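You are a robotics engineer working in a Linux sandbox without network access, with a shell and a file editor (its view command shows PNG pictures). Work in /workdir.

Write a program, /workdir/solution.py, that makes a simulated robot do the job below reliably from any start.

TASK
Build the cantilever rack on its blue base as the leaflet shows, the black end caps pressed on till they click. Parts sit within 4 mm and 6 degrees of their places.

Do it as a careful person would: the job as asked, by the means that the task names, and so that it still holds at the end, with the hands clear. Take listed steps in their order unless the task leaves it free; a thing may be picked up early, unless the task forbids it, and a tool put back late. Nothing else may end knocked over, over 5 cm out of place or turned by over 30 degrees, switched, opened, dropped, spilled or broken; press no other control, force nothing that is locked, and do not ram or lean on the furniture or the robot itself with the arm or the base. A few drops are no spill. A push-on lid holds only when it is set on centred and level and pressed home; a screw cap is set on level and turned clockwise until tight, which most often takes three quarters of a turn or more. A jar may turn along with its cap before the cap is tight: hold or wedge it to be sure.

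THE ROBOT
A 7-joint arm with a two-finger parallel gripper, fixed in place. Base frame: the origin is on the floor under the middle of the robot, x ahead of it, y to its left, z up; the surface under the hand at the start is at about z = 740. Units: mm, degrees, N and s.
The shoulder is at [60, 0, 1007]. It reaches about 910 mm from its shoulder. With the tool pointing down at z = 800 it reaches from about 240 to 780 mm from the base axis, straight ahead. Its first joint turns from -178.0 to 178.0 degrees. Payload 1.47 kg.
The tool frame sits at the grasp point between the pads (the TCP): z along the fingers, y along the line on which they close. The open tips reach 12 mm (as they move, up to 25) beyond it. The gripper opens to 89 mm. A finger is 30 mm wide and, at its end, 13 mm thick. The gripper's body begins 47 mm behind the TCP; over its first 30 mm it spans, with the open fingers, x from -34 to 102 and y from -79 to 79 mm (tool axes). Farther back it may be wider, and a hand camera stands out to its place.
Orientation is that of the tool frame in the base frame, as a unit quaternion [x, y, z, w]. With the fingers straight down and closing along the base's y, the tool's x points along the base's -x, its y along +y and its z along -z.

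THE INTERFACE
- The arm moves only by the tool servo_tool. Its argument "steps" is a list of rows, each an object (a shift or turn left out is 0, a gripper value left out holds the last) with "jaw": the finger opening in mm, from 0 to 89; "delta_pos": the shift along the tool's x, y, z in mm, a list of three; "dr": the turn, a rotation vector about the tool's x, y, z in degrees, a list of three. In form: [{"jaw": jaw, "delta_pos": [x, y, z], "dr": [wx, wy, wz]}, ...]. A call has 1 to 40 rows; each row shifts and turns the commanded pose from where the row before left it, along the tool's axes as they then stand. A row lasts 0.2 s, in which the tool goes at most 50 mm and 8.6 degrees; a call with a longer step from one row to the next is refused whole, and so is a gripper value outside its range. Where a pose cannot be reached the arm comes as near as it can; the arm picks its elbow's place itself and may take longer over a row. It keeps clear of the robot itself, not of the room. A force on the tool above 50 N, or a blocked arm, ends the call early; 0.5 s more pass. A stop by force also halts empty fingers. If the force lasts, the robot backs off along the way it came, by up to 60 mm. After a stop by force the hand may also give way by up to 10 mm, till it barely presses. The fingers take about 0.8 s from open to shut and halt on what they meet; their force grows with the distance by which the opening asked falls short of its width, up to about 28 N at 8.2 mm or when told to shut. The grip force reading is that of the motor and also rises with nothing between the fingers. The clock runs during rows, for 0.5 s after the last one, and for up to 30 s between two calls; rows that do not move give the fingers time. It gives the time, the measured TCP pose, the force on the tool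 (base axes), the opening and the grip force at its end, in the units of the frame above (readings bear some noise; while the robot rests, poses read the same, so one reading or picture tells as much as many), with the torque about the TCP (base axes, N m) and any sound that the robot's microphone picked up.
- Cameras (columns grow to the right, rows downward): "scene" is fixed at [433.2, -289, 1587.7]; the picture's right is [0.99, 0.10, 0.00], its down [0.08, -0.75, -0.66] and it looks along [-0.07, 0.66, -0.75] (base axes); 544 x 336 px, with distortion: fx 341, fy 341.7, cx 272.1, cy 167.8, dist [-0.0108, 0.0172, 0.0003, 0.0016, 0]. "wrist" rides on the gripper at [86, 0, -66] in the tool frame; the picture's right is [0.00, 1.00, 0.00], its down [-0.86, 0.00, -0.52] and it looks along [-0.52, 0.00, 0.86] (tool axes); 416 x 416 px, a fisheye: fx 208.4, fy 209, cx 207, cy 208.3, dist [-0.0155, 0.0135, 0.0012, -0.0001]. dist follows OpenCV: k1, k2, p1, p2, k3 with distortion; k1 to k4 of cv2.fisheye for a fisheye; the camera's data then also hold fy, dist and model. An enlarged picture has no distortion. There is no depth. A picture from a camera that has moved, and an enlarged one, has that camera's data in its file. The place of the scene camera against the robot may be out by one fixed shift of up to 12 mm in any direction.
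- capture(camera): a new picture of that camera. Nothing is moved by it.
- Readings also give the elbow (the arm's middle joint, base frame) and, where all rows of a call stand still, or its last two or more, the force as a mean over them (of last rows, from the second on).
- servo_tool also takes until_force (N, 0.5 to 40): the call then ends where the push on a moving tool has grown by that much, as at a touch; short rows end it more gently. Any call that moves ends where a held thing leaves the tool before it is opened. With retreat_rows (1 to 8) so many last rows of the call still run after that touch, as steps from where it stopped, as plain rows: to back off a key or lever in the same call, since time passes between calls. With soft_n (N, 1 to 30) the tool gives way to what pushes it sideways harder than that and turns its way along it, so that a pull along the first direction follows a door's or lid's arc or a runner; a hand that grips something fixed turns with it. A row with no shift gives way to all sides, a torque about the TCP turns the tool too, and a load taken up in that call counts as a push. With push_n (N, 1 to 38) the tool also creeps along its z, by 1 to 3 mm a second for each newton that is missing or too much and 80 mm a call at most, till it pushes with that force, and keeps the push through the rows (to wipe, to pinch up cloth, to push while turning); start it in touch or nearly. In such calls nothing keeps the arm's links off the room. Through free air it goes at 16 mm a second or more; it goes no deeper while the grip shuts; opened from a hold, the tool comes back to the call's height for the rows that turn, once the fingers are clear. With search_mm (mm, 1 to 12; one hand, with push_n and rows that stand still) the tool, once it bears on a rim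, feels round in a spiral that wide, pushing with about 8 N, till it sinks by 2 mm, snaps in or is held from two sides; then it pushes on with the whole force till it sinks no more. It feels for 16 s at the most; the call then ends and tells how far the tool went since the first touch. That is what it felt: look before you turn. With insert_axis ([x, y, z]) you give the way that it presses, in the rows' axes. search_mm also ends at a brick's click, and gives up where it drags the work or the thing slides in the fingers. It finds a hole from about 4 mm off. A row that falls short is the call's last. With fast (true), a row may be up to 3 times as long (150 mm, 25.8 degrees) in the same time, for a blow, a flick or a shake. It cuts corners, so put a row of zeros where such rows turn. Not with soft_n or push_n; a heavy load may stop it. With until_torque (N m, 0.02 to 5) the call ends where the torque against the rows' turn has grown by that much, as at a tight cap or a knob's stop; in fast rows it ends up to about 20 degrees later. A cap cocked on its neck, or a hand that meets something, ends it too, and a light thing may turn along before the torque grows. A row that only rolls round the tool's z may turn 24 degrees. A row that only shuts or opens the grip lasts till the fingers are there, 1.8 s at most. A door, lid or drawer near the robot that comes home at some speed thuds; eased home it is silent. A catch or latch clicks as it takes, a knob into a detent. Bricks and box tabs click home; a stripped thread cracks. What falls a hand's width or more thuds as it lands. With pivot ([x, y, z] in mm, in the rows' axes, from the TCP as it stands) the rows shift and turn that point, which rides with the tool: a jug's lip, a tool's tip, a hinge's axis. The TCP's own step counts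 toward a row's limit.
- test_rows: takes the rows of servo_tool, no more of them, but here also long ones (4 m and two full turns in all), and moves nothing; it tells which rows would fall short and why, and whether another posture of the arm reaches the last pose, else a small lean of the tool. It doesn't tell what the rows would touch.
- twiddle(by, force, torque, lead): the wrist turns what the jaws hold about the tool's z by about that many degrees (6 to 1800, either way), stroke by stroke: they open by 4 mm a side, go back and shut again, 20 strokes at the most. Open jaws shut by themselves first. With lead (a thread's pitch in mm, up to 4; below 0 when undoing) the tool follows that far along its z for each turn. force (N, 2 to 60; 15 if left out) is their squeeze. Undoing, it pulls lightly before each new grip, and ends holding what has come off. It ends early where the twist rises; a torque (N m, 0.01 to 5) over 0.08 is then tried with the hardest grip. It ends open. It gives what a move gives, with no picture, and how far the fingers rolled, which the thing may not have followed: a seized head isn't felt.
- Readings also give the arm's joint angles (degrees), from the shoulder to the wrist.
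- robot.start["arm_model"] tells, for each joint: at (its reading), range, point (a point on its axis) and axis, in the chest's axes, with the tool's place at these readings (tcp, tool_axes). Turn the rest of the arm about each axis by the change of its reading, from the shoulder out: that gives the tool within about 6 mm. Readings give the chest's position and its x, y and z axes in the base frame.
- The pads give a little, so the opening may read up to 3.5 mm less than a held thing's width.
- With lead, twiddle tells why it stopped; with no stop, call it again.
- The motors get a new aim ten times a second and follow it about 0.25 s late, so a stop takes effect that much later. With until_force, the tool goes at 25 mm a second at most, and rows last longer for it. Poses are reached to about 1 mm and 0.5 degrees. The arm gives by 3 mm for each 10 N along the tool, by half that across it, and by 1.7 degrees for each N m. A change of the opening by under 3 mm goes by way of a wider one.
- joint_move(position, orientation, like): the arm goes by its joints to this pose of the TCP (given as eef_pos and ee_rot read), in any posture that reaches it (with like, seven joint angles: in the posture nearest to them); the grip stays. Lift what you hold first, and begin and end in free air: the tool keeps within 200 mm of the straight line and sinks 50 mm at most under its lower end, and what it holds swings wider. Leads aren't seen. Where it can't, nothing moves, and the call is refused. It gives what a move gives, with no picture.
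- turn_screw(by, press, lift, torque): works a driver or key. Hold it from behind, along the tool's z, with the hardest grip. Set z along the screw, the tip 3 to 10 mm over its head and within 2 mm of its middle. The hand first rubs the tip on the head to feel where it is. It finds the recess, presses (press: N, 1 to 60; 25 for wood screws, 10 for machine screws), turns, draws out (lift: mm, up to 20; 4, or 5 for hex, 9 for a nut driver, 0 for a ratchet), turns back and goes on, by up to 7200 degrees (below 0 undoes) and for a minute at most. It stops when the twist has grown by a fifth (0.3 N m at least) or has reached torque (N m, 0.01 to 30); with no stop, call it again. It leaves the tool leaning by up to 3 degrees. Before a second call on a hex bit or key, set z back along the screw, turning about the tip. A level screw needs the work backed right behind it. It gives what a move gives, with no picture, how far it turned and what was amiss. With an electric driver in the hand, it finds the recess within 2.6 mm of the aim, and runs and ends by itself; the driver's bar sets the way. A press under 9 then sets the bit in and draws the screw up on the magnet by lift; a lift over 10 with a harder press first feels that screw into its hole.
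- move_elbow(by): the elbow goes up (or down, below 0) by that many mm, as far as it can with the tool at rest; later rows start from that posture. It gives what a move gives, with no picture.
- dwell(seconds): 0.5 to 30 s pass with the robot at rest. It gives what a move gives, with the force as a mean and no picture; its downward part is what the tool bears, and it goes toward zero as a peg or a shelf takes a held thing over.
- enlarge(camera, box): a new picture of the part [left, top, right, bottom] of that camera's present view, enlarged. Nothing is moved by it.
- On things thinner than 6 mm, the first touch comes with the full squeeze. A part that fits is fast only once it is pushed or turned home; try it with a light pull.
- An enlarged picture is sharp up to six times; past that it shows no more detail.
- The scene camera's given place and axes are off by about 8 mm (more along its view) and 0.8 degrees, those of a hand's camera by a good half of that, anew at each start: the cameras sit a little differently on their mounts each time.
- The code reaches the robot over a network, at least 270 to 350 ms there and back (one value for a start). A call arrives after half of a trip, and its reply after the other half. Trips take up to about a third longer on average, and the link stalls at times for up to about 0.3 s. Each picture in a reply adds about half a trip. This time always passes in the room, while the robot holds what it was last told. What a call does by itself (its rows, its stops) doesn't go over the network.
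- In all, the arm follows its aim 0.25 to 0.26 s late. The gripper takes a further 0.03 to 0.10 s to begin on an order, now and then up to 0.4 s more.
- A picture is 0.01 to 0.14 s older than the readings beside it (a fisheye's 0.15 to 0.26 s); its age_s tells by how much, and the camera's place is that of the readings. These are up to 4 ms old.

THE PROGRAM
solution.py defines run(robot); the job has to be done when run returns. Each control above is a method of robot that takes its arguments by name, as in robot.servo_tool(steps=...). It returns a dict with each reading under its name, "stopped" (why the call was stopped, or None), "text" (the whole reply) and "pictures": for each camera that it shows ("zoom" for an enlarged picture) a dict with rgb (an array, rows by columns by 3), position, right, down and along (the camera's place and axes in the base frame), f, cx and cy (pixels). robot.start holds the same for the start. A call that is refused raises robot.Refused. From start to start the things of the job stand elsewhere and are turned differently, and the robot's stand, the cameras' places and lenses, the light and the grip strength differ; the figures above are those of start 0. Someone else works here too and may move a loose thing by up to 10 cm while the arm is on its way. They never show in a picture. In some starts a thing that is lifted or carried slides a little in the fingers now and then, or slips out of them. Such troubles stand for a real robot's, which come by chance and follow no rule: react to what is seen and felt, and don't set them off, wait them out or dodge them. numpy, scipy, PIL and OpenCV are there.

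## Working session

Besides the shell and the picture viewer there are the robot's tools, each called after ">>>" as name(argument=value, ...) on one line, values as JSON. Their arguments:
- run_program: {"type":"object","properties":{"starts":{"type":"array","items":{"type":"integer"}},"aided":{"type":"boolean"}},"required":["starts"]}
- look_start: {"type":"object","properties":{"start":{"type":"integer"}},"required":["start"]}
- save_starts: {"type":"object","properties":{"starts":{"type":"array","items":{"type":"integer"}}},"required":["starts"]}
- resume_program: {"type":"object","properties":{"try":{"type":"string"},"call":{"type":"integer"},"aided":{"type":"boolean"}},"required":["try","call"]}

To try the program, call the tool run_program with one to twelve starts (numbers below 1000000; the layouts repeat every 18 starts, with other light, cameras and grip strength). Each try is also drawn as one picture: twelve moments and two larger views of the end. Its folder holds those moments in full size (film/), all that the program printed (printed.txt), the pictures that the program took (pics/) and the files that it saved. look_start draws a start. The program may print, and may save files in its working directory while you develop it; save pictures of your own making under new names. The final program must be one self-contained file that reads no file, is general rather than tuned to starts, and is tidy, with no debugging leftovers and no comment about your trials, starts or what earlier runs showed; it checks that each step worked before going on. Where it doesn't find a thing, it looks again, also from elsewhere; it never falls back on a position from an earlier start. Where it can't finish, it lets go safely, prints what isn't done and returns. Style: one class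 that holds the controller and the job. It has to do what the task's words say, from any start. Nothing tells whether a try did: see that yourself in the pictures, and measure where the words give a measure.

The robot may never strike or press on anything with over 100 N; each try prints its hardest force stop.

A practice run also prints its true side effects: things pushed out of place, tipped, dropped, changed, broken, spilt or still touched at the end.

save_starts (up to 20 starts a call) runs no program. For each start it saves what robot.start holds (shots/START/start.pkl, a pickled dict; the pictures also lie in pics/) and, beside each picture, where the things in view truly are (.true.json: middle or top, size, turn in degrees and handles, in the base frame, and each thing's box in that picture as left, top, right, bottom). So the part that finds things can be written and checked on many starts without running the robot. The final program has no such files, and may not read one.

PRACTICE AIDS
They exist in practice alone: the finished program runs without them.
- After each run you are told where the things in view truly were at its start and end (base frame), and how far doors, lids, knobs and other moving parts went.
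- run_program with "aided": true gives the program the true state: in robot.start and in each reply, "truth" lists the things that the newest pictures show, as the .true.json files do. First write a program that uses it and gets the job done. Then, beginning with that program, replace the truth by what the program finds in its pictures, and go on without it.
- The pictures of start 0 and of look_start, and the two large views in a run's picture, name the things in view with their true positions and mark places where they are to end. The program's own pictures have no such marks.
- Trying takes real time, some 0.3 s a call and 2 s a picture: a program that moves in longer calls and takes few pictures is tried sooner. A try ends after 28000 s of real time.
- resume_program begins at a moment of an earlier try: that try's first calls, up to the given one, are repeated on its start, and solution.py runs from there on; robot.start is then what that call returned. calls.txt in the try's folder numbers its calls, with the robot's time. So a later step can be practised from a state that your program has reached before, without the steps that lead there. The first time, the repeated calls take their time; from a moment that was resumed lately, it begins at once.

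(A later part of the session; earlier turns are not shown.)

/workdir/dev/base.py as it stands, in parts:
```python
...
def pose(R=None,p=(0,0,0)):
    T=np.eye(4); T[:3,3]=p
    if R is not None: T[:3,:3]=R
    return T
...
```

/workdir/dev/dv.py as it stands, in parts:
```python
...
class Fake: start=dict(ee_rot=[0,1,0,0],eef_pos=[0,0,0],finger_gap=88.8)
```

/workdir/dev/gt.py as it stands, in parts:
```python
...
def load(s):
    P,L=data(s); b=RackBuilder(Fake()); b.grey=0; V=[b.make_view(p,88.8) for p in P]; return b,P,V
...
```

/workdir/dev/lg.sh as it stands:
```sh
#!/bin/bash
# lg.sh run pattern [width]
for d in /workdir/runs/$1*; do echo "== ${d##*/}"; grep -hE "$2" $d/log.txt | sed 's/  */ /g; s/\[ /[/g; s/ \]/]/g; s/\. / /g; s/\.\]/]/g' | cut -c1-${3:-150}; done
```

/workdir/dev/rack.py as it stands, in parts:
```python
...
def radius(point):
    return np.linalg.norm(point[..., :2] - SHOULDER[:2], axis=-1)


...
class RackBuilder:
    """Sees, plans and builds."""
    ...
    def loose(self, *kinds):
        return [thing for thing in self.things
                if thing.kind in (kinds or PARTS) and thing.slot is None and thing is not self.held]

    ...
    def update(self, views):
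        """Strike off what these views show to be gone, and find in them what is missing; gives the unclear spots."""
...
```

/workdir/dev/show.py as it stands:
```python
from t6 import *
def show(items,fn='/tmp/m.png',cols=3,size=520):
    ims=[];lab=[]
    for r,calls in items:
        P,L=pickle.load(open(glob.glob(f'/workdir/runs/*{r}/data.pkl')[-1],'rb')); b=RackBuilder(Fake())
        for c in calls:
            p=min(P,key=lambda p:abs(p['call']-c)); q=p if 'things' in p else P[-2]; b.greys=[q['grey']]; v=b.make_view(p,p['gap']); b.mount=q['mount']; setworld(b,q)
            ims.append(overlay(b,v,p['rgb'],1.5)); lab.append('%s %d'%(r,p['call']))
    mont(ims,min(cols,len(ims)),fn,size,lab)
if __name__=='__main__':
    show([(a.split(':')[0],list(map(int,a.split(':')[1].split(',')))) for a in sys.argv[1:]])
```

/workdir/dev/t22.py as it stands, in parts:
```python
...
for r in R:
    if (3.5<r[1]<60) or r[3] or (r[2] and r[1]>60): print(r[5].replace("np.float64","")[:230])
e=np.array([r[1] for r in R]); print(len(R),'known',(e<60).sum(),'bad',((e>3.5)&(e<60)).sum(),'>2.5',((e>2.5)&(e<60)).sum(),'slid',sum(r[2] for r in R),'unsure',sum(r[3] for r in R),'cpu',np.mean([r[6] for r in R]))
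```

View /tmp/m.png

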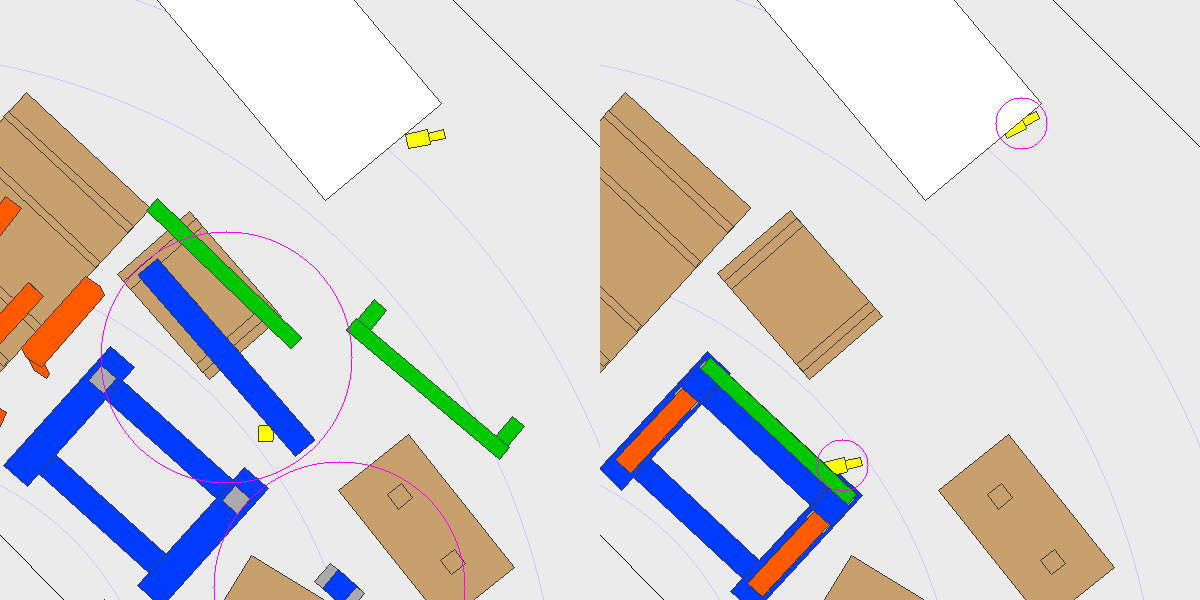

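```bash
cd /workdir/dev; export OMP_NUM_THREADS=1 OPENBLAS_NUM_THREADS=1; cat > t38.py <<'EOF'
from rp import *
for d in sorted(glob.glob('/workdir/runs/02[1-9]_*')):
    n=int(d[-3:]); b=RackBuilder(Fake()); b.__dict__.update(pickle.load(open(sorted(glob.glob(d+'/snap/*.pkl'))[0],'rb')))
    if n%18==6: print(n,[(t.pose[:3,3].round().astype(int).tolist(),round(t.pose[2,2],1)) for t in b.loose('pin')])
    far=[(t.kind,int(radius(t.pose[:3,3])),round(t.pose[2,2],1)) for t in b.loose() if radius(t.pose[:3,3])>770]
    if far: print('   far',n,n%18,far)
EOF
python3 t38.py | sed 's/np.float64//g'; for r in 021_start150 023_start168; do ./lg.sh $r "STUCK|ODD|errand|UNSEAT|END|shoved" 110 | head -24; done; python3 show.py 025_start186:131,343
```

```text
   far 149 5 [('upright', 853, (1.0)), ('pin', 797, (1.0)), ('pin', 791, (1.0))]
150 [([311, 143, 759], (1.0)), ([702, 78, 760], (1.0)), ([432, 124, 765], (1.0)), ([467, 317, 760], (1.0)), ([548, -27, 759], (1.0)), ([627, 612, 749], (0.0))]
   far 150 6 [('pin', 834, (0.0))]
   far 152 8 [('arm', 867, (1.0))]
   far 153 9 [('upright', 778, (0.0))]
   far 158 14 [('pin', 786, (1.0))]
   far 151 7 [('arm', 799, (1.0)), ('arm', 816, (-0.0))]
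   far 155 11 [('pin', 777, (1.0)), ('cap', 770, (1.0))]
   far 167 5 [('upright', 853, (1.0)), ('pin', 798, (1.0)), ('pin', 791, (1.0))]
168 [([311, 143, 759], (1.0)), ([703, 78, 759], (1.0)), ([433, 124, 779], (-1.0)), ([548, -26, 758], (1.0)), ([467, 317, 760], (1.0)), ([627, 612, 750], (0.0))]
   far 168 6 [('pin', 834, (0.0))]
   far 145 1 [('cap', 806, (1.0))]
   far 148 4 [('upright', 811, (1.0))]
   far 157 13 [('cap', 801, (1.0))]
   far 159 15 [('upright', 813, (1.0))]
   far 160 16 [('cap', 791, (1.0))]
   far 166 4 [('upright', 810, (1.0))]
   far 176 14 [('pin', 786, (1.0))]
186 [([702, 77, 759], (1.0)), ([432, 124, 765], (1.0)), ([311, 143, 759], (1.0)), ([627, 612, 749], (0.0)), ([547, -27, 759], (1.0)), ([466, 317, 760], (1.0))]
   far 186 6 [('pin', 833, (0.0))]
== 021_start150
99 141s errand pin [432.3 124.1 765.2]
120 171s errand pin [627.4 612 748.7]
599 738s errand pin [461.5 306.5 748.9]
621 763s errand pin [451.6 311.5 748.9]
642 786s errand pin [446.1 315.1 748.5]
747 882s errand pin [446.3 315.4 748.4]
775 911s errand pin [627.6 612.3 748.5]
775 914s errand pin [440.1 318.3 748.8]
871 997s errand pin [440.2 318.1 748.6]
871 999s errand pin [627.6 612.5 747.9]
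968 1085s errand pin [627.8 612.3 748.9]
968 1088s errand pin [440.1 318 749]
968 1091s END ['pin', 'pin']
== 023_start168
99 110s errand pin [432.7 124.2 779.3]
115 130s errand pin [627.2 611.7 749.6]
132 153s errand pin [432 124.9 765.2]
149 167s errand pin [627.2 612 749.6]
179 198s errand pin [432.1 124.3 764.7]
196 211s errand pin [627.4 612 749.3]
313 297s errand pin [431.5 124.1 766]
331 311s errand pin [627.3 612.7 748.5]
362 348s errand pin [432.3 124.2 764.6]
387 369s errand pin [619.8 573.3 749.5]
406 393s errand pin [638.1 501 748.7]
530 516s STUCK the tie slipped out of the fingers
819 812s ODD {'heard': 'thud'}
819 812s STUCK the pin slipped out of the fingers
838 824s errand pin [385.5 332.5 752]
866 862s errand pin [378.5 331.8 749.1]
1085 1078s errand pin [378.2 332 749.3]
1181 1162s errand pin [378.1 332 748.2]
1279 1237s errand pin [378.2 331.9 748.8]
1377 1311s errand pin [378.3 331.9 749.2]
1474 1389s errand pin [378.3 332 748.9]
1474 1396s END ['pin']
```

View /tmp/m.png

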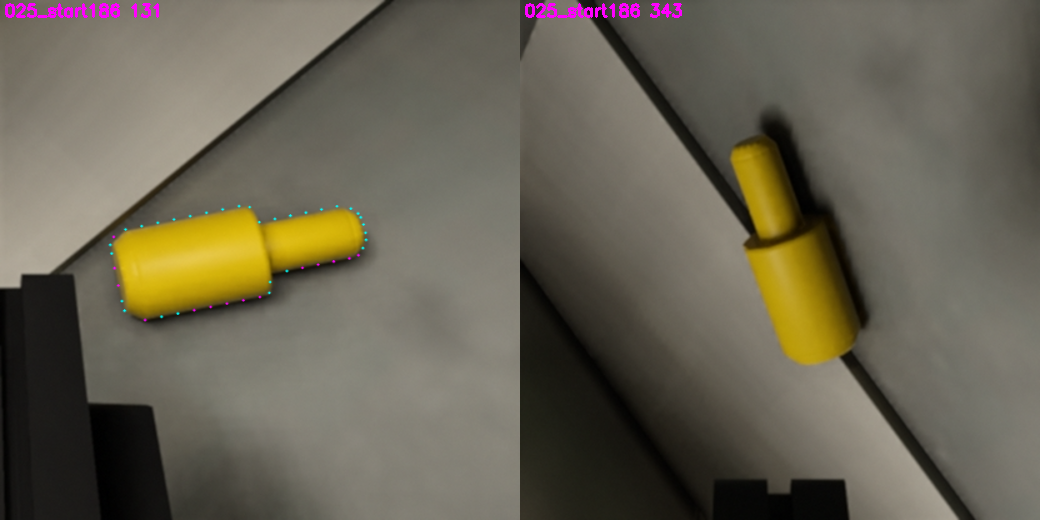

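```bash
cd /workdir/dev; export OMP_NUM_THREADS=1 OPENBLAS_NUM_THREADS=1; cat cl.py | head -20; for a in 139-142 157-161 175-178 192-196 212-214 228-229 344-345 360-364 474-478 522-524; do python3 cl.py 025_start186 $a | cut -c1-170; echo; done
```

```text
import sys,pickle,glob,numpy as np
np.set_printoptions(suppress=True,precision=1,linewidth=200)
P,L=pickle.load(open(glob.glob(f'/workdir/runs/{sys.argv[1]}*/data.pkl')[-1],'rb'))
for a in sys.argv[2:]:
    a,b=map(int,a.split('-'))
    for k in range(a,b+1):
        l=L[k-1]
        if l['call'] in('dwell','enlarge'): continue
        print(k,l['call'],len(l['args'].get('steps',[])),np.array(l.get('eef_pos',[])),np.array(l.get('force',[])),l.get('finger_gap'),str(l.get('stopped'))[:50],l.get('heard',''))
140 joint_move 0 [626.1 513.5 979.4] [ 0.1 -0.1 -1.1] 0.2 None 
141 joint_move 0 [ 573.1  445.4 1044.8] [-0.3  0.4 -0.4] 0.2 None 

157 servo_tool 3 [595.  597.1 772.3] [0.  0.2 0.3] 0.2 None 
158 servo_tool 7 [621.  583.  772.2] [-0.2 -0.3 -0.2] 0.2 None 
159 servo_tool 7 [618.7 585.3 831.4] [ 1.  -0.6  0.8] 0.2 None 
160 joint_move 0 [ 593.5  384.7 1010. ] [-0.2  0.  -0.1] 0.2 None 

176 joint_move 0 [ 581.4  450.1 1045.4] [-0.6 -0.8  0.2] 0.2 None 

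192 servo_tool 4 [655.9 586.7 768. ] [0.4 0.4 0. ] 0.2 None 
193 servo_tool 8 [626.2 596.3 768.6] [ 0.1 -0.2  1.9] 0.2 None 
194 servo_tool 7 [627.4 595.6 828.1] [ 0.2 -0.3  0.6] 0.2 None 
195 joint_move 0 [607.6 493.3 952. ] [ 0.   0.2 -1.1] 0.2 None 
196 joint_move 0 [ 548.1  410.5 1007.9] [-0.6 -0.5 -0.2] 0.2 None 

212 joint_move 0 [ 568.2  410.9 1008.4] [ 0.5 -0.8  0.1] 0.2 None 

228 joint_move 0 [ 572.2  457.7 1045.8] [ 0.6 -0.5  0.3] 0.2 None 

344 joint_move 0 [ 572.   458.2 1044.5] [0.2 0.2 0.2] 0.2 None 

360 servo_tool 3 [656.6 602.1 769.1] [ 0.8 -0.1 -1.1] 0.2 None 
361 servo_tool 7 [627.9 600.7 772.6] [-0.1 -1.6  2.7] 0.2 None 
362 servo_tool 7 [630.3 601.3 832.9] [-0.5 -0.5  0.2] 0.2 None 
363 joint_move 0 [677.4 468.9 950.1] [0.4 0.3 0.3] 0.2 None 
364 joint_move 0 [ 608.   470.9 1057.1] [-0.4 -0.1  0. ] 0.2 None 

474 servo_tool 4 [410.2 321.  767. ] [ 0.1  0.  -0.1] 0.0 None 
475 servo_tool 14 [470.2 311.1 767.7] [ 0.4 -0.3 -0.4] 0.0 None 
476 servo_tool 6 [468.  311.9 828.1] [ 0.6 -0.1  0.7] 0.0 None 
477 joint_move 0 [ 562.1  179.1 1080.3] [-1.2  0.4  0.1] 0.0 None 
478 joint_move 0 [ 523.8  110.6 1040. ] [0.  0.6 0.3] 0.0 None 

522 joint_move 0 [ 582.4  228.7 1151.4] [ 0.  -0.6  1. ] 0.0 None 
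523 joint_move 0 [ 473.   104.9 1040. ] [-0.6  0.9 -0.6] 0.0 None 
```

```bash
cd /workdir/dev; wc -l src/*.py; ls; cat src/f_class.py src/k_job.py
```

```text
   141 src/a_geometry.py
    87 src/b_shapes.py
   128 src/c_robot.py
   284 src/d_vision.py
   151 src/e_grasps.py
    34 src/f_class.py
   347 src/g_see.py
   254 src/h_move.py
   294 src/i_plan.py
   316 src/j_act.py
   337 src/k_job.py
  2373 total
__pycache__
a.py
base.py
build.py
cl.py
dbg.py
devrun.py
drops.py
dv.py
ed.py
gt
gt.py
gt_old
hand_data.py
hcases.py
hmatch.py
hshow.py
lay.py
lg.sh
lr.sh
meas.py
mksol.py
mont.py
moves.py
ortho.py
plot.py
rack.py
rp.py
samp.py
show.py
slips.py
sol_build.py
sol_full.py
spy.py
src
src_ctx4
src_ctx6
st.py
t1.py
t10.py
t11.py
t12.py
t13.py
t14.py
t15.py
t16.py
t17.py
t18.py
t19.py
t2.py
t20.py
t21.py
t22.py
t23.py
t24.py
t25.py
t26.py
t27.py
t28.py
t29.py
t3.py
t30.py
t31.py
t32.py
t33.py
t34.py
t35.py
t36.py
t37.py
t38.py
t4.py
t5.py
t6.py
t7.py
t8.py
t9.py
t_arm.py
t_cap.py
t_flat.py
t_ik.py
t_plan.py
t_see.py
t_view.py
top.py
tr.py
why.py


class Stuck(Exception):
    """A move didn't work out; the job goes on from what is known then."""


class RackBuilder:
    """Sees, plans and builds."""

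    def __init__(self, robot):
        self.robot = robot
        self.reading = robot.start
        self.tool = frame(Rotation.from_quat(self.reading['ee_rot']).as_matrix(), self.reading['eef_pos'])
        self.bias = np.zeros(3)     # of the tool's readings against those of its camera
        self.resting = False
        self.heard = ''
        self.mount = CAMERA
        self.greys = []
        self.table = None
        self.things = []
        self.doubts = []            # spots at which things may not be as they are known
        self.reserved = np.array([box(1200, 1200, (TABLE_Z, 1005))])
        self.held = None
        self.grip = None            # the held part's pose in the tool's frame
        self.firm_grip = None       # that pose as it was when the part was taken or last slid
        self.width = 0.0
        self.errands = []           # parts to be set aside
        self.rejected = []          # spots at which a close look didn't bear out a part
        self.barred = []            # postures to which the arm didn't get
        self.surveys = self.pushes = self.shoves = 0
        self.unfound = 0            # how many parts the last look over the whole table left missing
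        self.failed = {kind: [] for kind in PARTS}      # the grasps tried since a part of that kind last went home
        self.steps = leaflet_steps()
        self.random = np.random.default_rng(0)

    # ------------------------------------------------------------ keeping track

    def is_gone(self, thing, views, least):
        """Whether so many of these views show the spot of a thing well, and most of those show it bare."""
        area, right, _ = self.coverage(thing.kind, thing.pose, self.sights(views, thing.kind, thing.pose, thing)).T
        well = area > 0.1 * SHAPES[thing.kind].area.sum()
        return well.sum() >= least and (right < 0.3 * area)[well].mean() > 0.5

    def is_seated(self, thing, views):
        """Whether these views show a part of the rack at its seat."""
        kind, seat = thing.kind, seat_of(thing.slot)
        sights = self.sights(views, kind, thing.pose, thing)
        pose, share = self.fit(kind, thing.pose, sights, (4, 3, 2), rack_play(kind))
        area, right, _ = self.coverage(kind, pose, sights).T
        off = difference(seat, pose)
        LOG('seated', kind, off, round(share, 2), right / (area + 1), TRUTH(kind, pose))
        return share > SEATED[kind] and (right > 0.5 * area + 20).any() and np.linalg.norm(off[:3]) < 3.5

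    def unseat(self, thing):
        LOG('UNSEAT', thing.kind)
        thing.slot.part = thing.slot = None

    def examine(self, thing):
        """Look closely at a part of the rack that bears no other; loosen it or strike it off if it is out of place."""
        kind, seat = thing.kind, seat_of(thing.slot)
        if any(bearer is thing.slot for other in self.rack() for bearer, _ in other.slot.seats):
            return
        self.empty_hand()
        views = self.look_round(seat[:3, 3], SHAPES[kind].reach + 35, 3, distances=(240, 320, 400), leans=(35, 50, 65))
        sights = self.sights(views, kind, seat, thing)
        labels = self.unclaimed(views, SHAPES[kind].colours[0], thing)
        fits = [self.appraise(kind, seat @ shift(z=rise), sights, labels, (4, 3, 2), thing)
                for rise in np.arange(0, DEPTHS[kind] + 4, 5)]
        best = max(fits, key=lambda fit: fit.score)
        off = difference(seat, best.pose)
        LOG('examine', kind, off, round(best.share, 2), best.sound, TRUTH(kind, best.pose))
        if best.sound and best.share > max(SEATED[kind], 0.5):
            if np.linalg.norm(off[:3]) > 3.7 or misfit(thing.slot, best.pose) > 7:
                thing.pose = best.pose
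                self.unseat(thing)
        elif self.is_gone(thing, views, 2) if kind in SYMMETRIES else len(views) > 1 and best.share < 0.45:
            self.forget(thing)

    def inspect(self, things):
        """Look the rack over, find it anew if it has been moved, and examine those of these parts that look amiss."""
        base, rack = self.steps[0][0].part, self.rack()
        views = self.look_round(base.pose[:3, 3] + 110 * UP, 260, 3, distances=(440, 520), leans=(36, 48))
        labels = self.unclaimed(views, BLUE, base)
        best = None
        for poses in ([base.pose], None):
            if not (best and best.sound and best.share > 0.6):
                fits = [self.appraise('base', pose, self.sights(views, 'base', pose, *rack), labels, (12, 8, 5, 3, 2))
                        for pose in poses or self.flat_poses(views, self.unclaimed(views, BLUE, *rack), 'base')]
                best = max(fits + [best] * bool(best), key=lambda fit: fit.score * fit.sound)
        LOG('inspect', difference(base.pose, best.pose), round(best.share, 2), best.sound, TRUTH('base', best.pose))
        change = np.linalg.norm(difference(base.pose, best.pose)) * best.sound
        if change > 1.5:
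            self.move_in_rack(base, best.pose)
        if change > 6:
            self.doubt_near(base.pose @ SHAPES['base'].boxes, 10)
            for thing in self.loose():
                thing.judged = False
        for thing in things[::-1]:
            if thing is not base and not self.is_seated(thing, views):
                self.examine(thing)

    def missing(self):
        return [kind for kind in PARTS if len(self.all_of(kind)) < SHAPES[kind].count]

    def shortfall(self):
        return sum(SHAPES[kind].count - len(self.all_of(kind)) for kind in PARTS)

    def update(self, views):
        """Strike off what these views show to be gone, and find in them what is missing; gives the unclear spots."""
        self.things = [thing for thing in self.things
                       if thing.slot or thing is self.held or thing.kind == 'leaflet' or not self.is_gone(thing, views, 2)]
        self.find_holders(views)
        for slot in self.open_slots():
            if slot.kind in self.missing():
                self.find_in_place(views, slot)
        unclear = [(kind, spot) for heights in (np.arange(6, 62, 7), np.arange(66, 280, 10))
                   for kind in self.missing() for spot in self.find(views, kind, heights)]
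        self.find_holders(views)
        self.adopt()
        return unclear

    def find_in_place(self, views, slot):
        """A part that slipped out over its place may have dropped into it."""
        kind, seat = slot.kind, seat_of(slot)
        labels = self.unclaimed(views, SHAPES[kind].colours[0])
        fit = self.appraise(kind, seat, self.sights(views, kind, seat), labels, (4, 3, 2))
        if fit.sound and fit.share > 0.5:
            self.add(kind, fit.pose)

    def adopt(self):
        """Count as fitted the loose parts that are seen to sit in the open places. A cap has to be heard."""
        for slot in self.open_slots():
            for thing in self.loose(slot.kind):
                if slot.kind != 'cap' and not slot.part and misfit(slot, thing.pose) < 3.5:
                    thing.slot, slot.part, thing.pose = slot, thing, seat_of(slot)

    def search(self, spot, reach=210):
        """Look round a spot where things may have changed, and find anew the loose part that was there."""
        views = self.look_round(np.r_[spot[:2], TABLE_Z + max(30, (spot[2] - TABLE_Z) / 2)], reach, 3,
                                distances=(300 + reach / 2, 380 + reach / 2))
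        stale = [thing for thing in self.loose() if np.linalg.norm(thing.pose[:3, 3] - spot) < 5 and len(views) > 1]
        self.things = [thing for thing in self.things if thing not in stale]
        self.update(views)
        LOG('search', spot, self.missing())

    def look_everywhere(self):
        self.surveys += 1
        self.rejected = []
        self.take_stock(self.survey(self.overview(*azimuth(self.table.top[:3, 3]) + np.array([-22, 22])), True))
        self.unfound = self.shortfall()

    def overview(self, *headings):
        """Wide pictures from high up, in these directions."""
        return [view for heading in sorted(headings, key=lambda angle: abs(angle - self.joints[0]))
                for view in self.look(np.r_[SHOULDER[:2], TABLE_Z] + 540 * turn(z=heading)[:3, 0], 900,
                                      distances=(620, 660), leans=(6, 14, 22))]

    def patches(self, wide, everywhere):
        """The middles of a few patches that cover the table where the wide views show things, or everywhere."""
        painted = np.isin(np.arange(CLAIMED + 1), (BLUE, GREEN, ORANGE, YELLOW, BLACK, WOOD))
        busy = self.likelihood(wide, self.unclaimed(wide, GREY), painted, *self.over_table([12]))[..., 0] > 0.3
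        cells = self.table.cells
        usable = (self.table.inset > 22) & (radius(cells) < 860)
        for leaflet in self.all_of('leaflet'):
            usable &= box_distance(cells.reshape(-1, 3), leaflet.pose @ LEAFLET_BACK).min(1).reshape(usable.shape) > 25
        todo = np.float32(usable * (busy + 0.02 * everywhere))
        middles = []
        while len(middles) < 10 and todo.sum() > 3:
            i, j = np.unravel_index((cv2.GaussianBlur(todo, (0, 0), 85 / CELL) * usable).argmax(), todo.shape)
            covered = np.linalg.norm(cells - cells[i, j], axis=2) < 175
            if todo[covered].sum() < 3:
                break
            middles.append(cells[i, j])
            todo[covered] = 0
        return middles

    def survey(self, wide, everywhere):
        """Picture the table patch by patch, from three sides each."""
        way = np.sign(azimuth(self.table.top[:3, 3]) - self.joints[0] + 0.01)
        return [view for middle in sorted(self.patches(wide, everywhere), key=lambda middle: way * azimuth(middle))
                for view in self.look_round(middle + 30 * UP, 215, 3, distances=(420, 480))]

    def take_stock(self, views):
        """Find what is missing in these views, and look more closely at the spots that they leave unclear."""
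        visited = []
        for kind, spot in self.update(views):
            if kind in self.missing() and len(visited) < 5 and all(np.linalg.norm((spot - other)[:2]) > 70 for other in visited):
                visited.append(spot)
                self.search(spot, 150)
        LOG('stock', self.missing(), [(t.kind, t.pose[:3, 3].round(), TRUTH(t.kind, t.pose)) for t in self.all_of('cap')])

    def view_leaflet(self, views):
        """Find the leaflet in these views, and picture it from there until more views no longer change its place."""
        more, before = [], np.zeros(3)
        for _ in range(3):
            for leaflet in self.find_leaflet(views + more):
                middle = moved(leaflet.pose, SHAPES['leaflet'].centre[None])[0]
                if np.linalg.norm(middle - before) < 50:
                    return more
                more += self.look_round(middle, 330, 2, distances=(420, 500), leans=(36, 48))
                before = middle
        return more

    def explore(self):
        """Find the table and all that stands on it, keeping above everything until that is done."""
        self.glide(shift(z=max(1120 - self.tool[2, 3], 10)) @ self.tool)
        wide = self.overview(azimuth(self.tool[:3, 3]))
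        self.map_table(wide)
        wide += self.overview(*azimuth(self.table.top[:3, 3]) + np.array([-22, 22]))
        self.map_table(wide)
        views, base = [], None
        while not base:
            if len(views) > 45:
                raise Stuck('the base is not in sight')
            views += self.survey(wide, bool(views))
            views += self.view_leaflet(wide + views)
            base = self.place_base(views)
        for roll in (90, -90):
            views += self.look(base.pose[:3, 3], 150, views[-1:], distances=(380, 460), rolls=(roll,))
        base.pose = self.calibrate(base.pose, views, (6, 4, 3, 2, 2))
        base.slot, self.steps[0][0].part = self.steps[0][0], base
        LOG('mount', difference(CAMERA, self.mount), TRUTH('base', base.pose))
        self.map_table(wide + views)
        self.take_stock(views)
        if self.shortfall():
            self.look_everywhere()
        self.reserved = np.zeros((0, 4, 4))

    # ------------------------------------------------------------ the job

    def open_slots(self):
        """The places of the leaflet's first unfinished step that are still empty."""
        return next(filter(None, ([slot for slot in step if not slot.part] for step in self.steps)), [])

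    def plan_ahead(self, kind, sources, goals):
        """A plan that will still be good when the rack has grown up to its last part of this kind."""
        slots = [slot for step in self.steps for slot in step]
        last = max(k for k, slot in enumerate(slots) if slot.kind == kind)
        reserved = self.reserved
        self.reserved = np.concatenate([reserved] + [seat_of(slot) @ SHAPES[slot.kind].boxes
                                                     for slot in slots[:last + 1] if not slot.part])
        move = self.plan(kind, sources, [], goals)
        self.reserved = reserved
        return move

    def is_cut_off(self, thing):
        """Whether a part would be hard to take once the rack has grown."""
        thing.judged = True
        things, stations = self.things, self.stations(thing.kind)
        self.things = [other for other in things if other is thing or other not in self.loose()]
        move = self.plan_ahead(thing.kind, self.sources(thing, False), stations)
        self.things = things
        return not move or move.cost > 20

    def blocker(self, boxes, planner):
        """The loose part near these boxes that has to go, along with any nearer ones, before there is a plan."""
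        things = self.things
        gaps = {other: clearance((other.pose @ SHAPES[other.kind].boxes)[None], boxes, 300)[0] - 100 * (other.kind == 'upright')
                for other in self.loose() if not other.stays and other not in self.errands}
        try:
            for other in sorted(gaps, key=gaps.get)[:5]:
                self.things = [thing for thing in self.things if thing is not other]
                if gaps[other] < 80 and planner():
                    return other
            return None
        finally:
            self.things = things

    def run_errand(self, thing):
        """Make a move towards having this part lie in the open: take it, make room for it, or push it."""
        for planner, act in ((self.plan_aside, self.take), (self.plan_shove, self.shove), (self.plan_push, self.take)):
            move = planner(thing)
            SHOW(move if act == self.take else None)
            if move:
                return act(move)
            other = self.blocker(thing.pose @ SHAPES[thing.kind].boxes, lambda: planner(thing))
            if other:
                return self.errands.append(other)
        thing.stays = True
        return self.errands.pop()

    def fetch(self, slots):
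        """Make a move towards having a part for one of these places in the hand, and tell whether there was one."""
        kind = slots[0].kind
        things = self.loose(kind)

        def planner():
            return self.plan_from(self.loose(kind), self.stations(kind), self.goals(slots))

        move = planner()
        SHOW(move)
        if move:
            self.take(move)
            return True
        errand = next((thing for thing in things if not thing.stays), None)
        if things and not errand:
            errand = self.blocker(np.concatenate([seat_of(slot) @ SHAPES[kind].boxes for slot in slots]), planner)
        if errand:
            self.errands.append(errand)
        elif self.surveys < 6:
            self.things = [thing for thing in self.things if thing not in self.loose()]
            self.look_everywhere()
        else:
            return False
        return True

    def advance(self):
        """Make the next move of the job, and tell whether there was one."""
        slots = self.open_slots()
        self.errands = [thing for thing in self.errands if thing in self.things]
        for thing in self.loose():
            if not (thing.judged or self.held or self.doubts or self.errands) and self.is_cut_off(thing):
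                LOG('errand', thing.kind, thing.pose[:3, 3])
                self.errands.append(thing)
        kind = slots[0].kind if slots else None
        self.unfound = min(self.unfound, self.shortfall())
        if self.held:
            wanted = self.held.kind == kind and self.held not in self.errands and not self.held.unsure
            move = wanted and self.plan(kind, [], self.stations(kind), self.goals(slots))
            SHOW(move)
            if not move:
                self.put_away()
            elif move.site.slot:
                self.fit_in(move)
            else:
                self.set_down(move)
        elif self.doubts:
            self.search(self.doubts.pop())
        elif self.shortfall() > self.unfound and self.surveys < 4:
            self.look_everywhere()
        elif not slots:
            self.inspect(self.rack())
            return bool(self.open_slots())
        elif self.errands:
            self.run_errand(self.errands[-1])
        else:
            return self.fetch(slots)
        return True

    def build(self):
        troubles = 0
        for _ in range(250):
            try:
                if troubles > 25 or not self.advance():
                    break
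            except Stuck as trouble:
                LOG('STUCK', trouble)
                troubles += 1
        LOG('END', [slot.kind for slot in self.open_slots()])

    def finish(self):
        """Set down what is still held, and take the hand up and away."""
        for step in (self.empty_hand, lambda: self.overview(self.joints[0])):
            try:
                step()
            except (Stuck, self.robot.Refused) as trouble:
                print(f'Trouble: {trouble}.')

    def run(self):
        try:
            self.explore()
            self.build()
        except (Stuck, self.robot.Refused) as trouble:
            print(f'Trouble: {trouble}.')
        self.finish()
        left = [slot.kind for step in self.steps[1:] for slot in step if not slot.part]
        print(f"Not done. Still to be fitted: {', '.join(left)}." if left else 'The rack is built.')


def run(robot):
    RackBuilder(robot).run()
```

```bash
cd /workdir/dev; cat src/j_act.py
```

```text
    # ------------------------------------------------------------ measuring

    def outline_of(self, thing, margin):
        """Points round a thing that a picture of it has to take in."""
        return (moved(thing.pose, SHAPES[thing.kind].edge[::5])[:, None] + margin * CORNERS).reshape(-1, 3)

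    def confirm(self, thing, views):
        """Fit a loose part anew to these close views, and tell whether each of them shows it there."""
        kind = thing.kind
        sights = self.sights(views, kind, thing.pose, thing)
        labels = self.unclaimed(views, SHAPES[kind].colours[0], thing)
        pose = self.appraise(kind, thing.pose, sights, labels, (6, 4), thing).pose
        best = self.best_variant(kind, pose, sights, labels, thing)
        pose = best.pose
        if kind in ('upright', 'pin') and abs(pose[2, 2]) > 0.995:
            pose = frame(position=pose[:3, 3]) @ turn(*np.degrees(np.cross(pose[:3, 2], UP * np.sign(pose[2, 2])))) @ frame(pose[:3, :3])
            pose = self.fit(kind, pose, sights, (2, 1.5), firmness((3, 3, 3, 0.01, 0.01, 5)))[0]
        if kind == 'pin':
            pose = pose @ turn(z=-difference(thing.pose, pose)[5])
        area, right, _ = self.coverage(kind, pose, sights, labels).T
        LOG('confirm', kind, difference(thing.pose, pose), round(best.share, 2), right / (area + 1), TRUTH(kind, pose))
        strict = 0.6 if any(np.linalg.norm(spot - pose[:3, 3]) < 8 for spot in self.rejected) else 1
        if best.share < (0.15 if kind == 'cap' else 0.45) * strict or (right < 0.55 * strict * area - 20).any():
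            self.rejected.append(thing.pose[:3, 3])
            return False
        thing.pose = pose
        return True

    def refine_near(self, spot, views, *without):
        """Correct the poses of what lies close to a spot, where these views show it well."""
        for thing in self.things:
            boxes = thing.pose @ SHAPES[thing.kind].boxes
            if thing not in without and not thing.slot and thing.kind != 'leaflet' and box_distance(spot[None], boxes).min() < 55:
                sights = self.sights(views, thing.kind, thing.pose, thing)
                holds = FLAT if thing.kind not in PARTS else firmness((1, 1, 1, 1, 1, 1))
                pose, share = self.fit(thing.kind, thing.pose, sights, (4, 3, 2), holds)
                if share > 0.6 and len(sights) > 1:
                    thing.pose = pose

    def grip_evidence(self, view):
        """The maps by which a picture of the held part is judged, and lines of sight to the patch that it makes there."""
        form, eye = SHAPES[self.held.kind], view.tool @ self.mount
        colour, boxes = form.colours[0], self.scenery(self.held)[0]
        votes = np.float32(VOTES[colour])
        votes[[OTHER, WOOD, BLACK]] = -0.2, -0.2, 1 if colour == BLACK else -0.1
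        votes = votes[view.label]
        votes[outline_mask(view, eye, view.hand[:-2], 0) & (view.label == BLACK)] = 0 if colour == BLACK else -0.3
        points = moved(view.tool @ self.firm_grip, form.inside)
        before = ray_hits(eye[:3, 3], points, boxes) < np.linalg.norm(points - eye[:3, 3], axis=1)[:, None] - 25
        in_sight = ~outline_mask(view, eye, np.concatenate([view.hand[-2:], boxes[before.any(0)]]), 2)
        painted = (view.label == colour) & ~outline_mask(view, eye, boxes[self.scenery(self.held)[1] == colour], 3)
        patches = cv2.connectedComponents(cv2.dilate(np.uint8(painted), np.ones((5, 5))))[1]
        own = np.isin(patches, patches[outline_mask(view, eye, view.tool @ self.firm_grip @ form.boxes[:1], 0)])
        pixels = np.argwhere(painted & own & in_sight & (colour != BLACK))[:, ::-1]
        pixels = self.random.permutation(pixels)[:150]
        rays = np.c_[(pixels - view.centre) / view.f, np.ones(len(pixels))]
        return [*edge_maps(view), votes, np.float32(in_sight)], rays

    def measure_grip(self, beside=np.zeros((0, 3))):
        """Picture the held part and fit how it sits between the pads; gives the view, and whether it has slid."""
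        kind, form = self.held.kind, SHAPES[self.held.kind]
        view = self.photograph(np.vstack([self.outline_of(self.held, 14), beside]))
        maps, rays = self.grip_evidence(view)

        def climb(slides, stages, price, fill=0.0):
            for spread, count, tolerance in stages:
                children = np.repeat(slides, count, axis=0)
                slides = np.vstack([np.zeros(4), slides, self.random.normal(children, spread)])
                poses = inverse(self.mount) @ slid(self.firm_grip, slides)
                merits = grip_merits(form, view, poses, maps, tolerance)
                merits -= price * np.linalg.norm(slides * (1, 3, 1, 0.7), axis=1)
                if fill:
                    shares = explained(form, poses, rays)
                    merits += fill * (shares - shares[0])
                slides = slides[np.argsort(-merits)[:20]]
            return slides[0], merits.max()

        def refine(slide, merit):
            firm = slid(self.firm_grip, slide[None])[0]
            holds = firmness((0.4, 0.3, 0.4, 0.3, 0.3, 0.3), inverse(firm) @ PINCH)
            sights = self.sights([view], kind, view.tool @ firm, self.held)
            pose, share = self.fit(kind, view.tool @ firm, sights, (2, 1.5), holds)
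            grip = inverse(view.tool) @ pose
            return Record(firm=firm, grip=grip, size=np.linalg.norm(slide), merit=merit, share=share, slide=slide,
                          filled=explained(form, (inverse(self.mount) @ grip)[None], rays)[0])

        starts = np.outer((-35, -12, 0, 12, 35), (0, 0, 0, 1))
        finish = [((1.5, 0.2, 1.5, 1.5), 30, 0.9), ((0.7, 0.2, 0.7, 0.7), 30, 0.3), ((0.4, 0.2, 0.4, 0.4), 20, 0.3)]
        best = still = refine(np.zeros(4), climb(np.zeros((1, 4)), [((0.6, 0.3, 0.6, 0.4), 100, 0.3)], 0.03)[1])
        near = refine(*climb(starts, [((6, 0, 6, 9), 420, 1.8)] + finish, 0.008))
        if near.merit > max(still.merit + 0.13, 0.38) and near.size > 2.5:
            enough = max(still.share + 0.1, 0.4 if near.merit > still.merit + 0.3 else 0.55)
            if (near.size > 5 and near.share > enough) or (kind != 'upright' and near.share >= SHOWN[kind]):
                best = near
        if best.share < SHOWN[kind] or (kind != 'cap' and (near.merit < 0.42 or best.filled < 0.85 < len(rays) / 100)):
            far = refine(*max((climb(starts, [((spread, 0, spread, 9), 1200, 1.8), ((4, 0, 4, 4), 60, 1.8)] + finish, 0.003, 0.6)
                               for spread in (12, 22)), key=lambda trial: trial[1]))
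            LOG('shares', 'far', far.slide.round(1), '%.2f %.2f cov %.2f>%.2f' % (far.merit, far.share, best.filled, far.filled))
            better = far.filled > best.filled + 0.1 or far.share > best.share + 0.1
            if better and far.merit > best.merit + 0.17 and far.share > 0.4 and far.size > 5:
                best = far
        self.firm_grip, self.grip = best.firm, best.grip if best.share > 0.45 else best.firm
        borne_out = best.merit > 0.6 or (near.merit > 0.5 and (best is near or near.size < 4))
        self.held.unsure = best.share < SHOWN[kind] and not borne_out
        self.carry_along()
        LOG('grip', kind, 'SLID' * (best is not still), near.slide if best is still else best.slide, '%.2f %.2f %.2f' % (still.merit, near.merit, best.share), TRUTH(kind, self.held.pose, view.tool))
        return view, best is not still

    def move_in_rack(self, thing, pose):
        """Give a part of the rack a new pose, and move along all that it bears."""
        slots = [slot for step in self.steps[1:] for slot in step if slot.part and slot.part is not thing]
        offsets = [inverse(seat_of(slot)) @ slot.part.pose for slot in slots]
        thing.pose = pose
        for slot, offset in zip(slots, offsets):
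            slot.part.pose = seat_of(slot) @ offset

    def measure_bearers(self, slot, views):
        """Correct the poses of the parts that bear a place, and tell whether they are seen about where they were."""
        seen = False
        for thing in [bearer.part for bearer, _ in slot.seats]:
            sights = self.sights(views, thing.kind, thing.pose, thing)
            pose, share = self.fit(thing.kind, thing.pose, sights, (4, 3, 2, 1.5), rack_play(thing.kind))
            LOG('bearer', thing.kind, difference(thing.pose, pose), round(share, 2), TRUTH(thing.kind, pose))
            if share > 0.4:
                self.move_in_rack(thing, pose)
                seen = True
        return seen

    # ------------------------------------------------------------ handling

    def opening(self, tool, width, *without):
        """The widest of a few openings at which the fingers have room at this pose."""
        gaps = np.minimum(width + np.array([24, 16, PLAY]), WIDE_OPEN)
        room = clearance(tool @ np.array([fingers(gap) for gap in gaps]), self.obstacles(*without), 5)
        return gaps[np.argmax(room >= min(room[-1], 4))]

    def trim(self, tool, point):
        """Bring the hand to this pose more closely than one move does, above all this point of its frame."""
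        for left in (3, 2, 1, 0):
            error = (tool - self.tool)[:3] @ np.r_[point, 1]
            twist = difference(self.tool, tool)[3:]
            if (np.linalg.norm(error) < 1.2 - 0.15 * left and np.abs(twist).max() < 0.7 - 0.12 * left) or not left:
                break
            self.glide(shift(*0.75 * error) @ self.tool @ shift(*point) @ turn(*0.75 * twist) @ shift(*-point))
        LOG('trim', 3 - left, error, twist)

    def take(self, move):
        """Look at the part from two sides and pick it up; or only note where it is, if it isn't as it was."""
        site, thing = move.site, move.site.thing
        before, tool = thing.pose, site.pose @ move.grasp
        thing.tries += 0.25
        self.set_jaw(self.opening(tool, move.width + site.askew, thing) if move.width > 0 else 0)
        views = self.look(before[:3, 3], SHAPES[thing.kind].reach + 20, [Record(tool=standoff(tool))],
                          distances=(230, 300, 380), leans=(28, 40), near=move.joints)
        if self.is_gone(thing, views, 1):
            return self.forget(thing)
        self.go(standoff(tool), move.joints)
        views.append(self.photograph(self.outline_of(thing, 15)))
        if not self.confirm(thing, views):
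            return self.forget(thing)
        change = difference(before, thing.pose)
        site.pose = thing.pose @ inverse(before) @ site.pose
        tool = site.pose @ move.grasp
        self.refine_near(tool[:3, 3], views, thing)
        cramped = np.isinf(self.access([site], move.grasp[None], np.array([move.width]))[0][0])
        if np.linalg.norm(change[:3]) > 5 or np.linalg.norm(change[3:]) > 8 or (cramped and thing.tries % 1 < 0.5):
            return None
        return self.grasp(thing, tool, move) if move.width > 0 else self.push(thing, tool, site.way[1])

    def push(self, thing, tool, stroke):
        """Set the shut fingertips behind a part and push it along the table."""
        self.pushes += 1
        if not self.glide(tool @ shift(z=-40), tool, until_force=6)['stopped']:
            self.glide(shift(*stroke) @ tool, pace=5, until_force=8)
        thing.pose = shift(*(self.tool - tool)[:2, 3]) @ thing.pose
        self.glide(shift(*-3 * unit(stroke)) @ self.tool, shift(*-3 * unit(stroke) + 60 * UP) @ self.tool, pace=15)
        self.forget(thing)

    def shove(self, move):
        """Set the shut fingertips against the base, shove the rack along the table and find it anew."""
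        base, tool = self.steps[0][0].part, move.tool
        self.shoves += 1
        self.set_jaw(0)
        self.go(standoff(tool), move.joints)
        if not self.glide(tool @ shift(z=-40), tool, until_force=6)['stopped']:
            self.glide(shift(*move.stroke) @ tool, pace=3, until_force=20)
            LOG('shoved', (self.tool - tool)[:3, 3], self.reading['force'])
            self.move_in_rack(base, shift(*0.6 * (self.tool - tool)[:2, 3]) @ base.pose)
            self.glide(tool, pace=10)
        self.glide(tool @ shift(z=-40), standoff(tool), pace=20)
        self.inspect([])

    def grasp(self, thing, tool, move):
        """Go in to a part, shut the fingers on it and lift it."""
        thing.tries += 1
        self.failed[thing.kind].append(inverse(thing.pose) @ tool)
        self.doubt_near(np.concatenate([thing.pose @ SHAPES[thing.kind].boxes, tool @ fingers(move.width + PLAY)]), 3, thing)
        try:
            self.glide(tool @ shift(z=-40), tool, until_force=8)
            if np.linalg.norm(difference(self.tool, tool)[:3]) > 5:
                raise Stuck(f'the fingers met something on their way to the {thing.kind}')
            self.trim(tool, np.zeros(3))
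            miss = difference(self.tool, tool)
            gap = self.set_jaw(0)['finger_gap']
            LOG('took', miss, gap, self.reading['gripper_force'])
            if gap < 3:
                self.rejected.append(thing.pose[:3, 3])
                self.forget(thing)
            if not -3.5 < gap - move.width < 2 + move.site.askew:
                raise Stuck(f'the fingers shut at {gap:.0f} mm on the {thing.kind}')
            self.held, self.width = thing, move.width
            self.grip = self.firm_grip = shift(miss[0], 0, miss[2]) @ turn(y=miss[4]) @ inverse(move.grasp)
            if self.glide(shift(*move.site.way[1]) @ self.tool, until_force=16)['stopped']:
                self.glide(tool, until_force=8)
                raise Stuck(f'the {thing.kind} is caught')
        except Stuck:
            self.let_go(move.width + move.site.askew, thing)
            raise
        thing.tries = 0
        self.glide(shift(*move.site.way[1]) @ self.tool, until_force=16)
        self.measure_grip()

    def let_go(self, width, thing):
        """Open the fingers, unless they are empty, and draw the hand back."""
        self.held = None
        if self.reading['finger_gap'] > 3:
            self.set_jaw(self.opening(self.tool, width, thing))
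        self.glide(self.tool @ shift(z=-40), standoff(self.tool), pace=20)

    def set_down(self, move):
        """Stand or lay the held part on the table."""
        thing, pose = self.held, move.site.pose
        self.go(shift(z=60) @ pose @ inverse(self.grip), move.joints)
        if self.measure_grip()[1]:
            return
        tool = pose @ inverse(self.grip)
        if not self.glide(shift(z=25) @ tool, pace=20, until_force=10)['stopped']:
            self.glide(shift(z=-5 - 25 * thing.unsure) @ tool, pace=3, until_force=3)
        LOG('down', difference(pose, thing.pose), self.reading['force'])
        thing.pose, thing.tries, thing.stays = shift(*(thing.pose - pose)[:2, 3]) @ pose, 0, True
        self.errands = [errand for errand in self.errands if errand is not thing]
        self.let_go(self.width, thing)
        if move.site.cost >= DROP or thing.unsure:
            self.forget(thing)

    def put_away(self):
        """Set the held part down in a way in which it rests well, or else as it is held."""
        kind, sites = self.held.kind, self.stations(self.held.kind) + self.drops(self.held)
        move = self.plan_ahead(kind, [], sites) or self.plan(kind, [], [], sites)
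        if not move:
            raise Stuck(f'there is no room to set the {kind} down')
        self.set_down(move)

    def empty_hand(self):
        for _ in range(5):
            if self.held:
                self.put_away()

    def fit_in(self, move):
        """Feed the held part into its place, or draw it back if it doesn't go home."""
        thing, slot = self.held, move.site.slot
        kind, same = thing.kind, inverse(seat_of(slot)) @ move.site.pose
        slot.misses += 1
        self.go(shift(*move.site.way[0]) @ move.site.pose @ inverse(self.grip), move.joints)
        view, has_slid = self.measure_grip(moved(move.site.pose, SHAPES[kind].corners))
        if has_slid or thing.unsure:
            slot.misses -= 1
            return
        if not self.measure_bearers(slot, [view]) and slot.misses % 2:
            self.inspect([bearer.part for bearer, _ in slot.seats])
            return
        seat = seat_of(slot) @ same
        tools = [shift(*offset) @ seat @ inverse(self.grip) for offset in way_in(kind, seat)]
        self.check(self.glide(*tools[:2], pace=12))
        self.trim(tools[1], moved(self.grip @ inverse(same), np.array([TIPS[kind]]))[0])
        if not self.feed(seat):
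            thing.tries += 1
            self.glide(tools[1], pace=6, until_force=20)
            self.glide(*tools[1::-1], pace=12)
            raise Stuck(f'the {kind} did not go home')
        thing.slot, slot.part, thing.pose = slot, thing, seat @ inverse(same)
        self.failed[kind].clear()
        self.let_go(self.width, thing)
        if 'pop' in self.heard.split('snap')[-1]:
            self.unseat(thing)
        elif not self.is_seated(thing, [self.photograph(self.outline_of(thing, 20))]):
            self.examine(thing)

    def feed(self, seat):
        """Push the held part from the mouth of its place to its seat, feeling for the way where it catches."""
        kind, down = self.held.kind, -seat[:3, 2]
        axis = (down @ self.tool[:3, :3]).tolist()

        def short():
            return moved(inverse(seat) @ self.held.pose - np.eye(4), SHAPES[kind].corners)[:, 2].max()

        self.heard = ''
        slack = 4.5 if kind == 'upright' else 2
        for force in (7, 12, 18):
            reply = self.glide(shift(*down * (short() + 11)) @ self.tool, pace=4, until_force=force)
            LOG('in', difference(seat, self.held.pose), self.reading['force'], str(reply['stopped'])[:18], self.heard)
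            before = short()
            if before > slack and reply['stopped'] and 'snap' not in self.heard:
                self.call('servo_tool', steps=[{}] * 3, push_n=12, search_mm=4 if before > DEPTHS[kind] - 6 else 2,
                          insert_axis=axis)
                LOG('felt', difference(seat, self.held.pose), self.reading['force'], str(self.reading['stopped'])[:70], self.heard)
            if kind == 'cap' and 'snap' in self.heard:
                return True
            if not reply['stopped'] or short() < -7:
                return False
            if kind != 'cap' and short() < slack:
                return True
            if short() > max(before - 3, 4.5):
                return kind == 'upright' and short() < 20
        return kind != 'cap' and short() < 3.5
```

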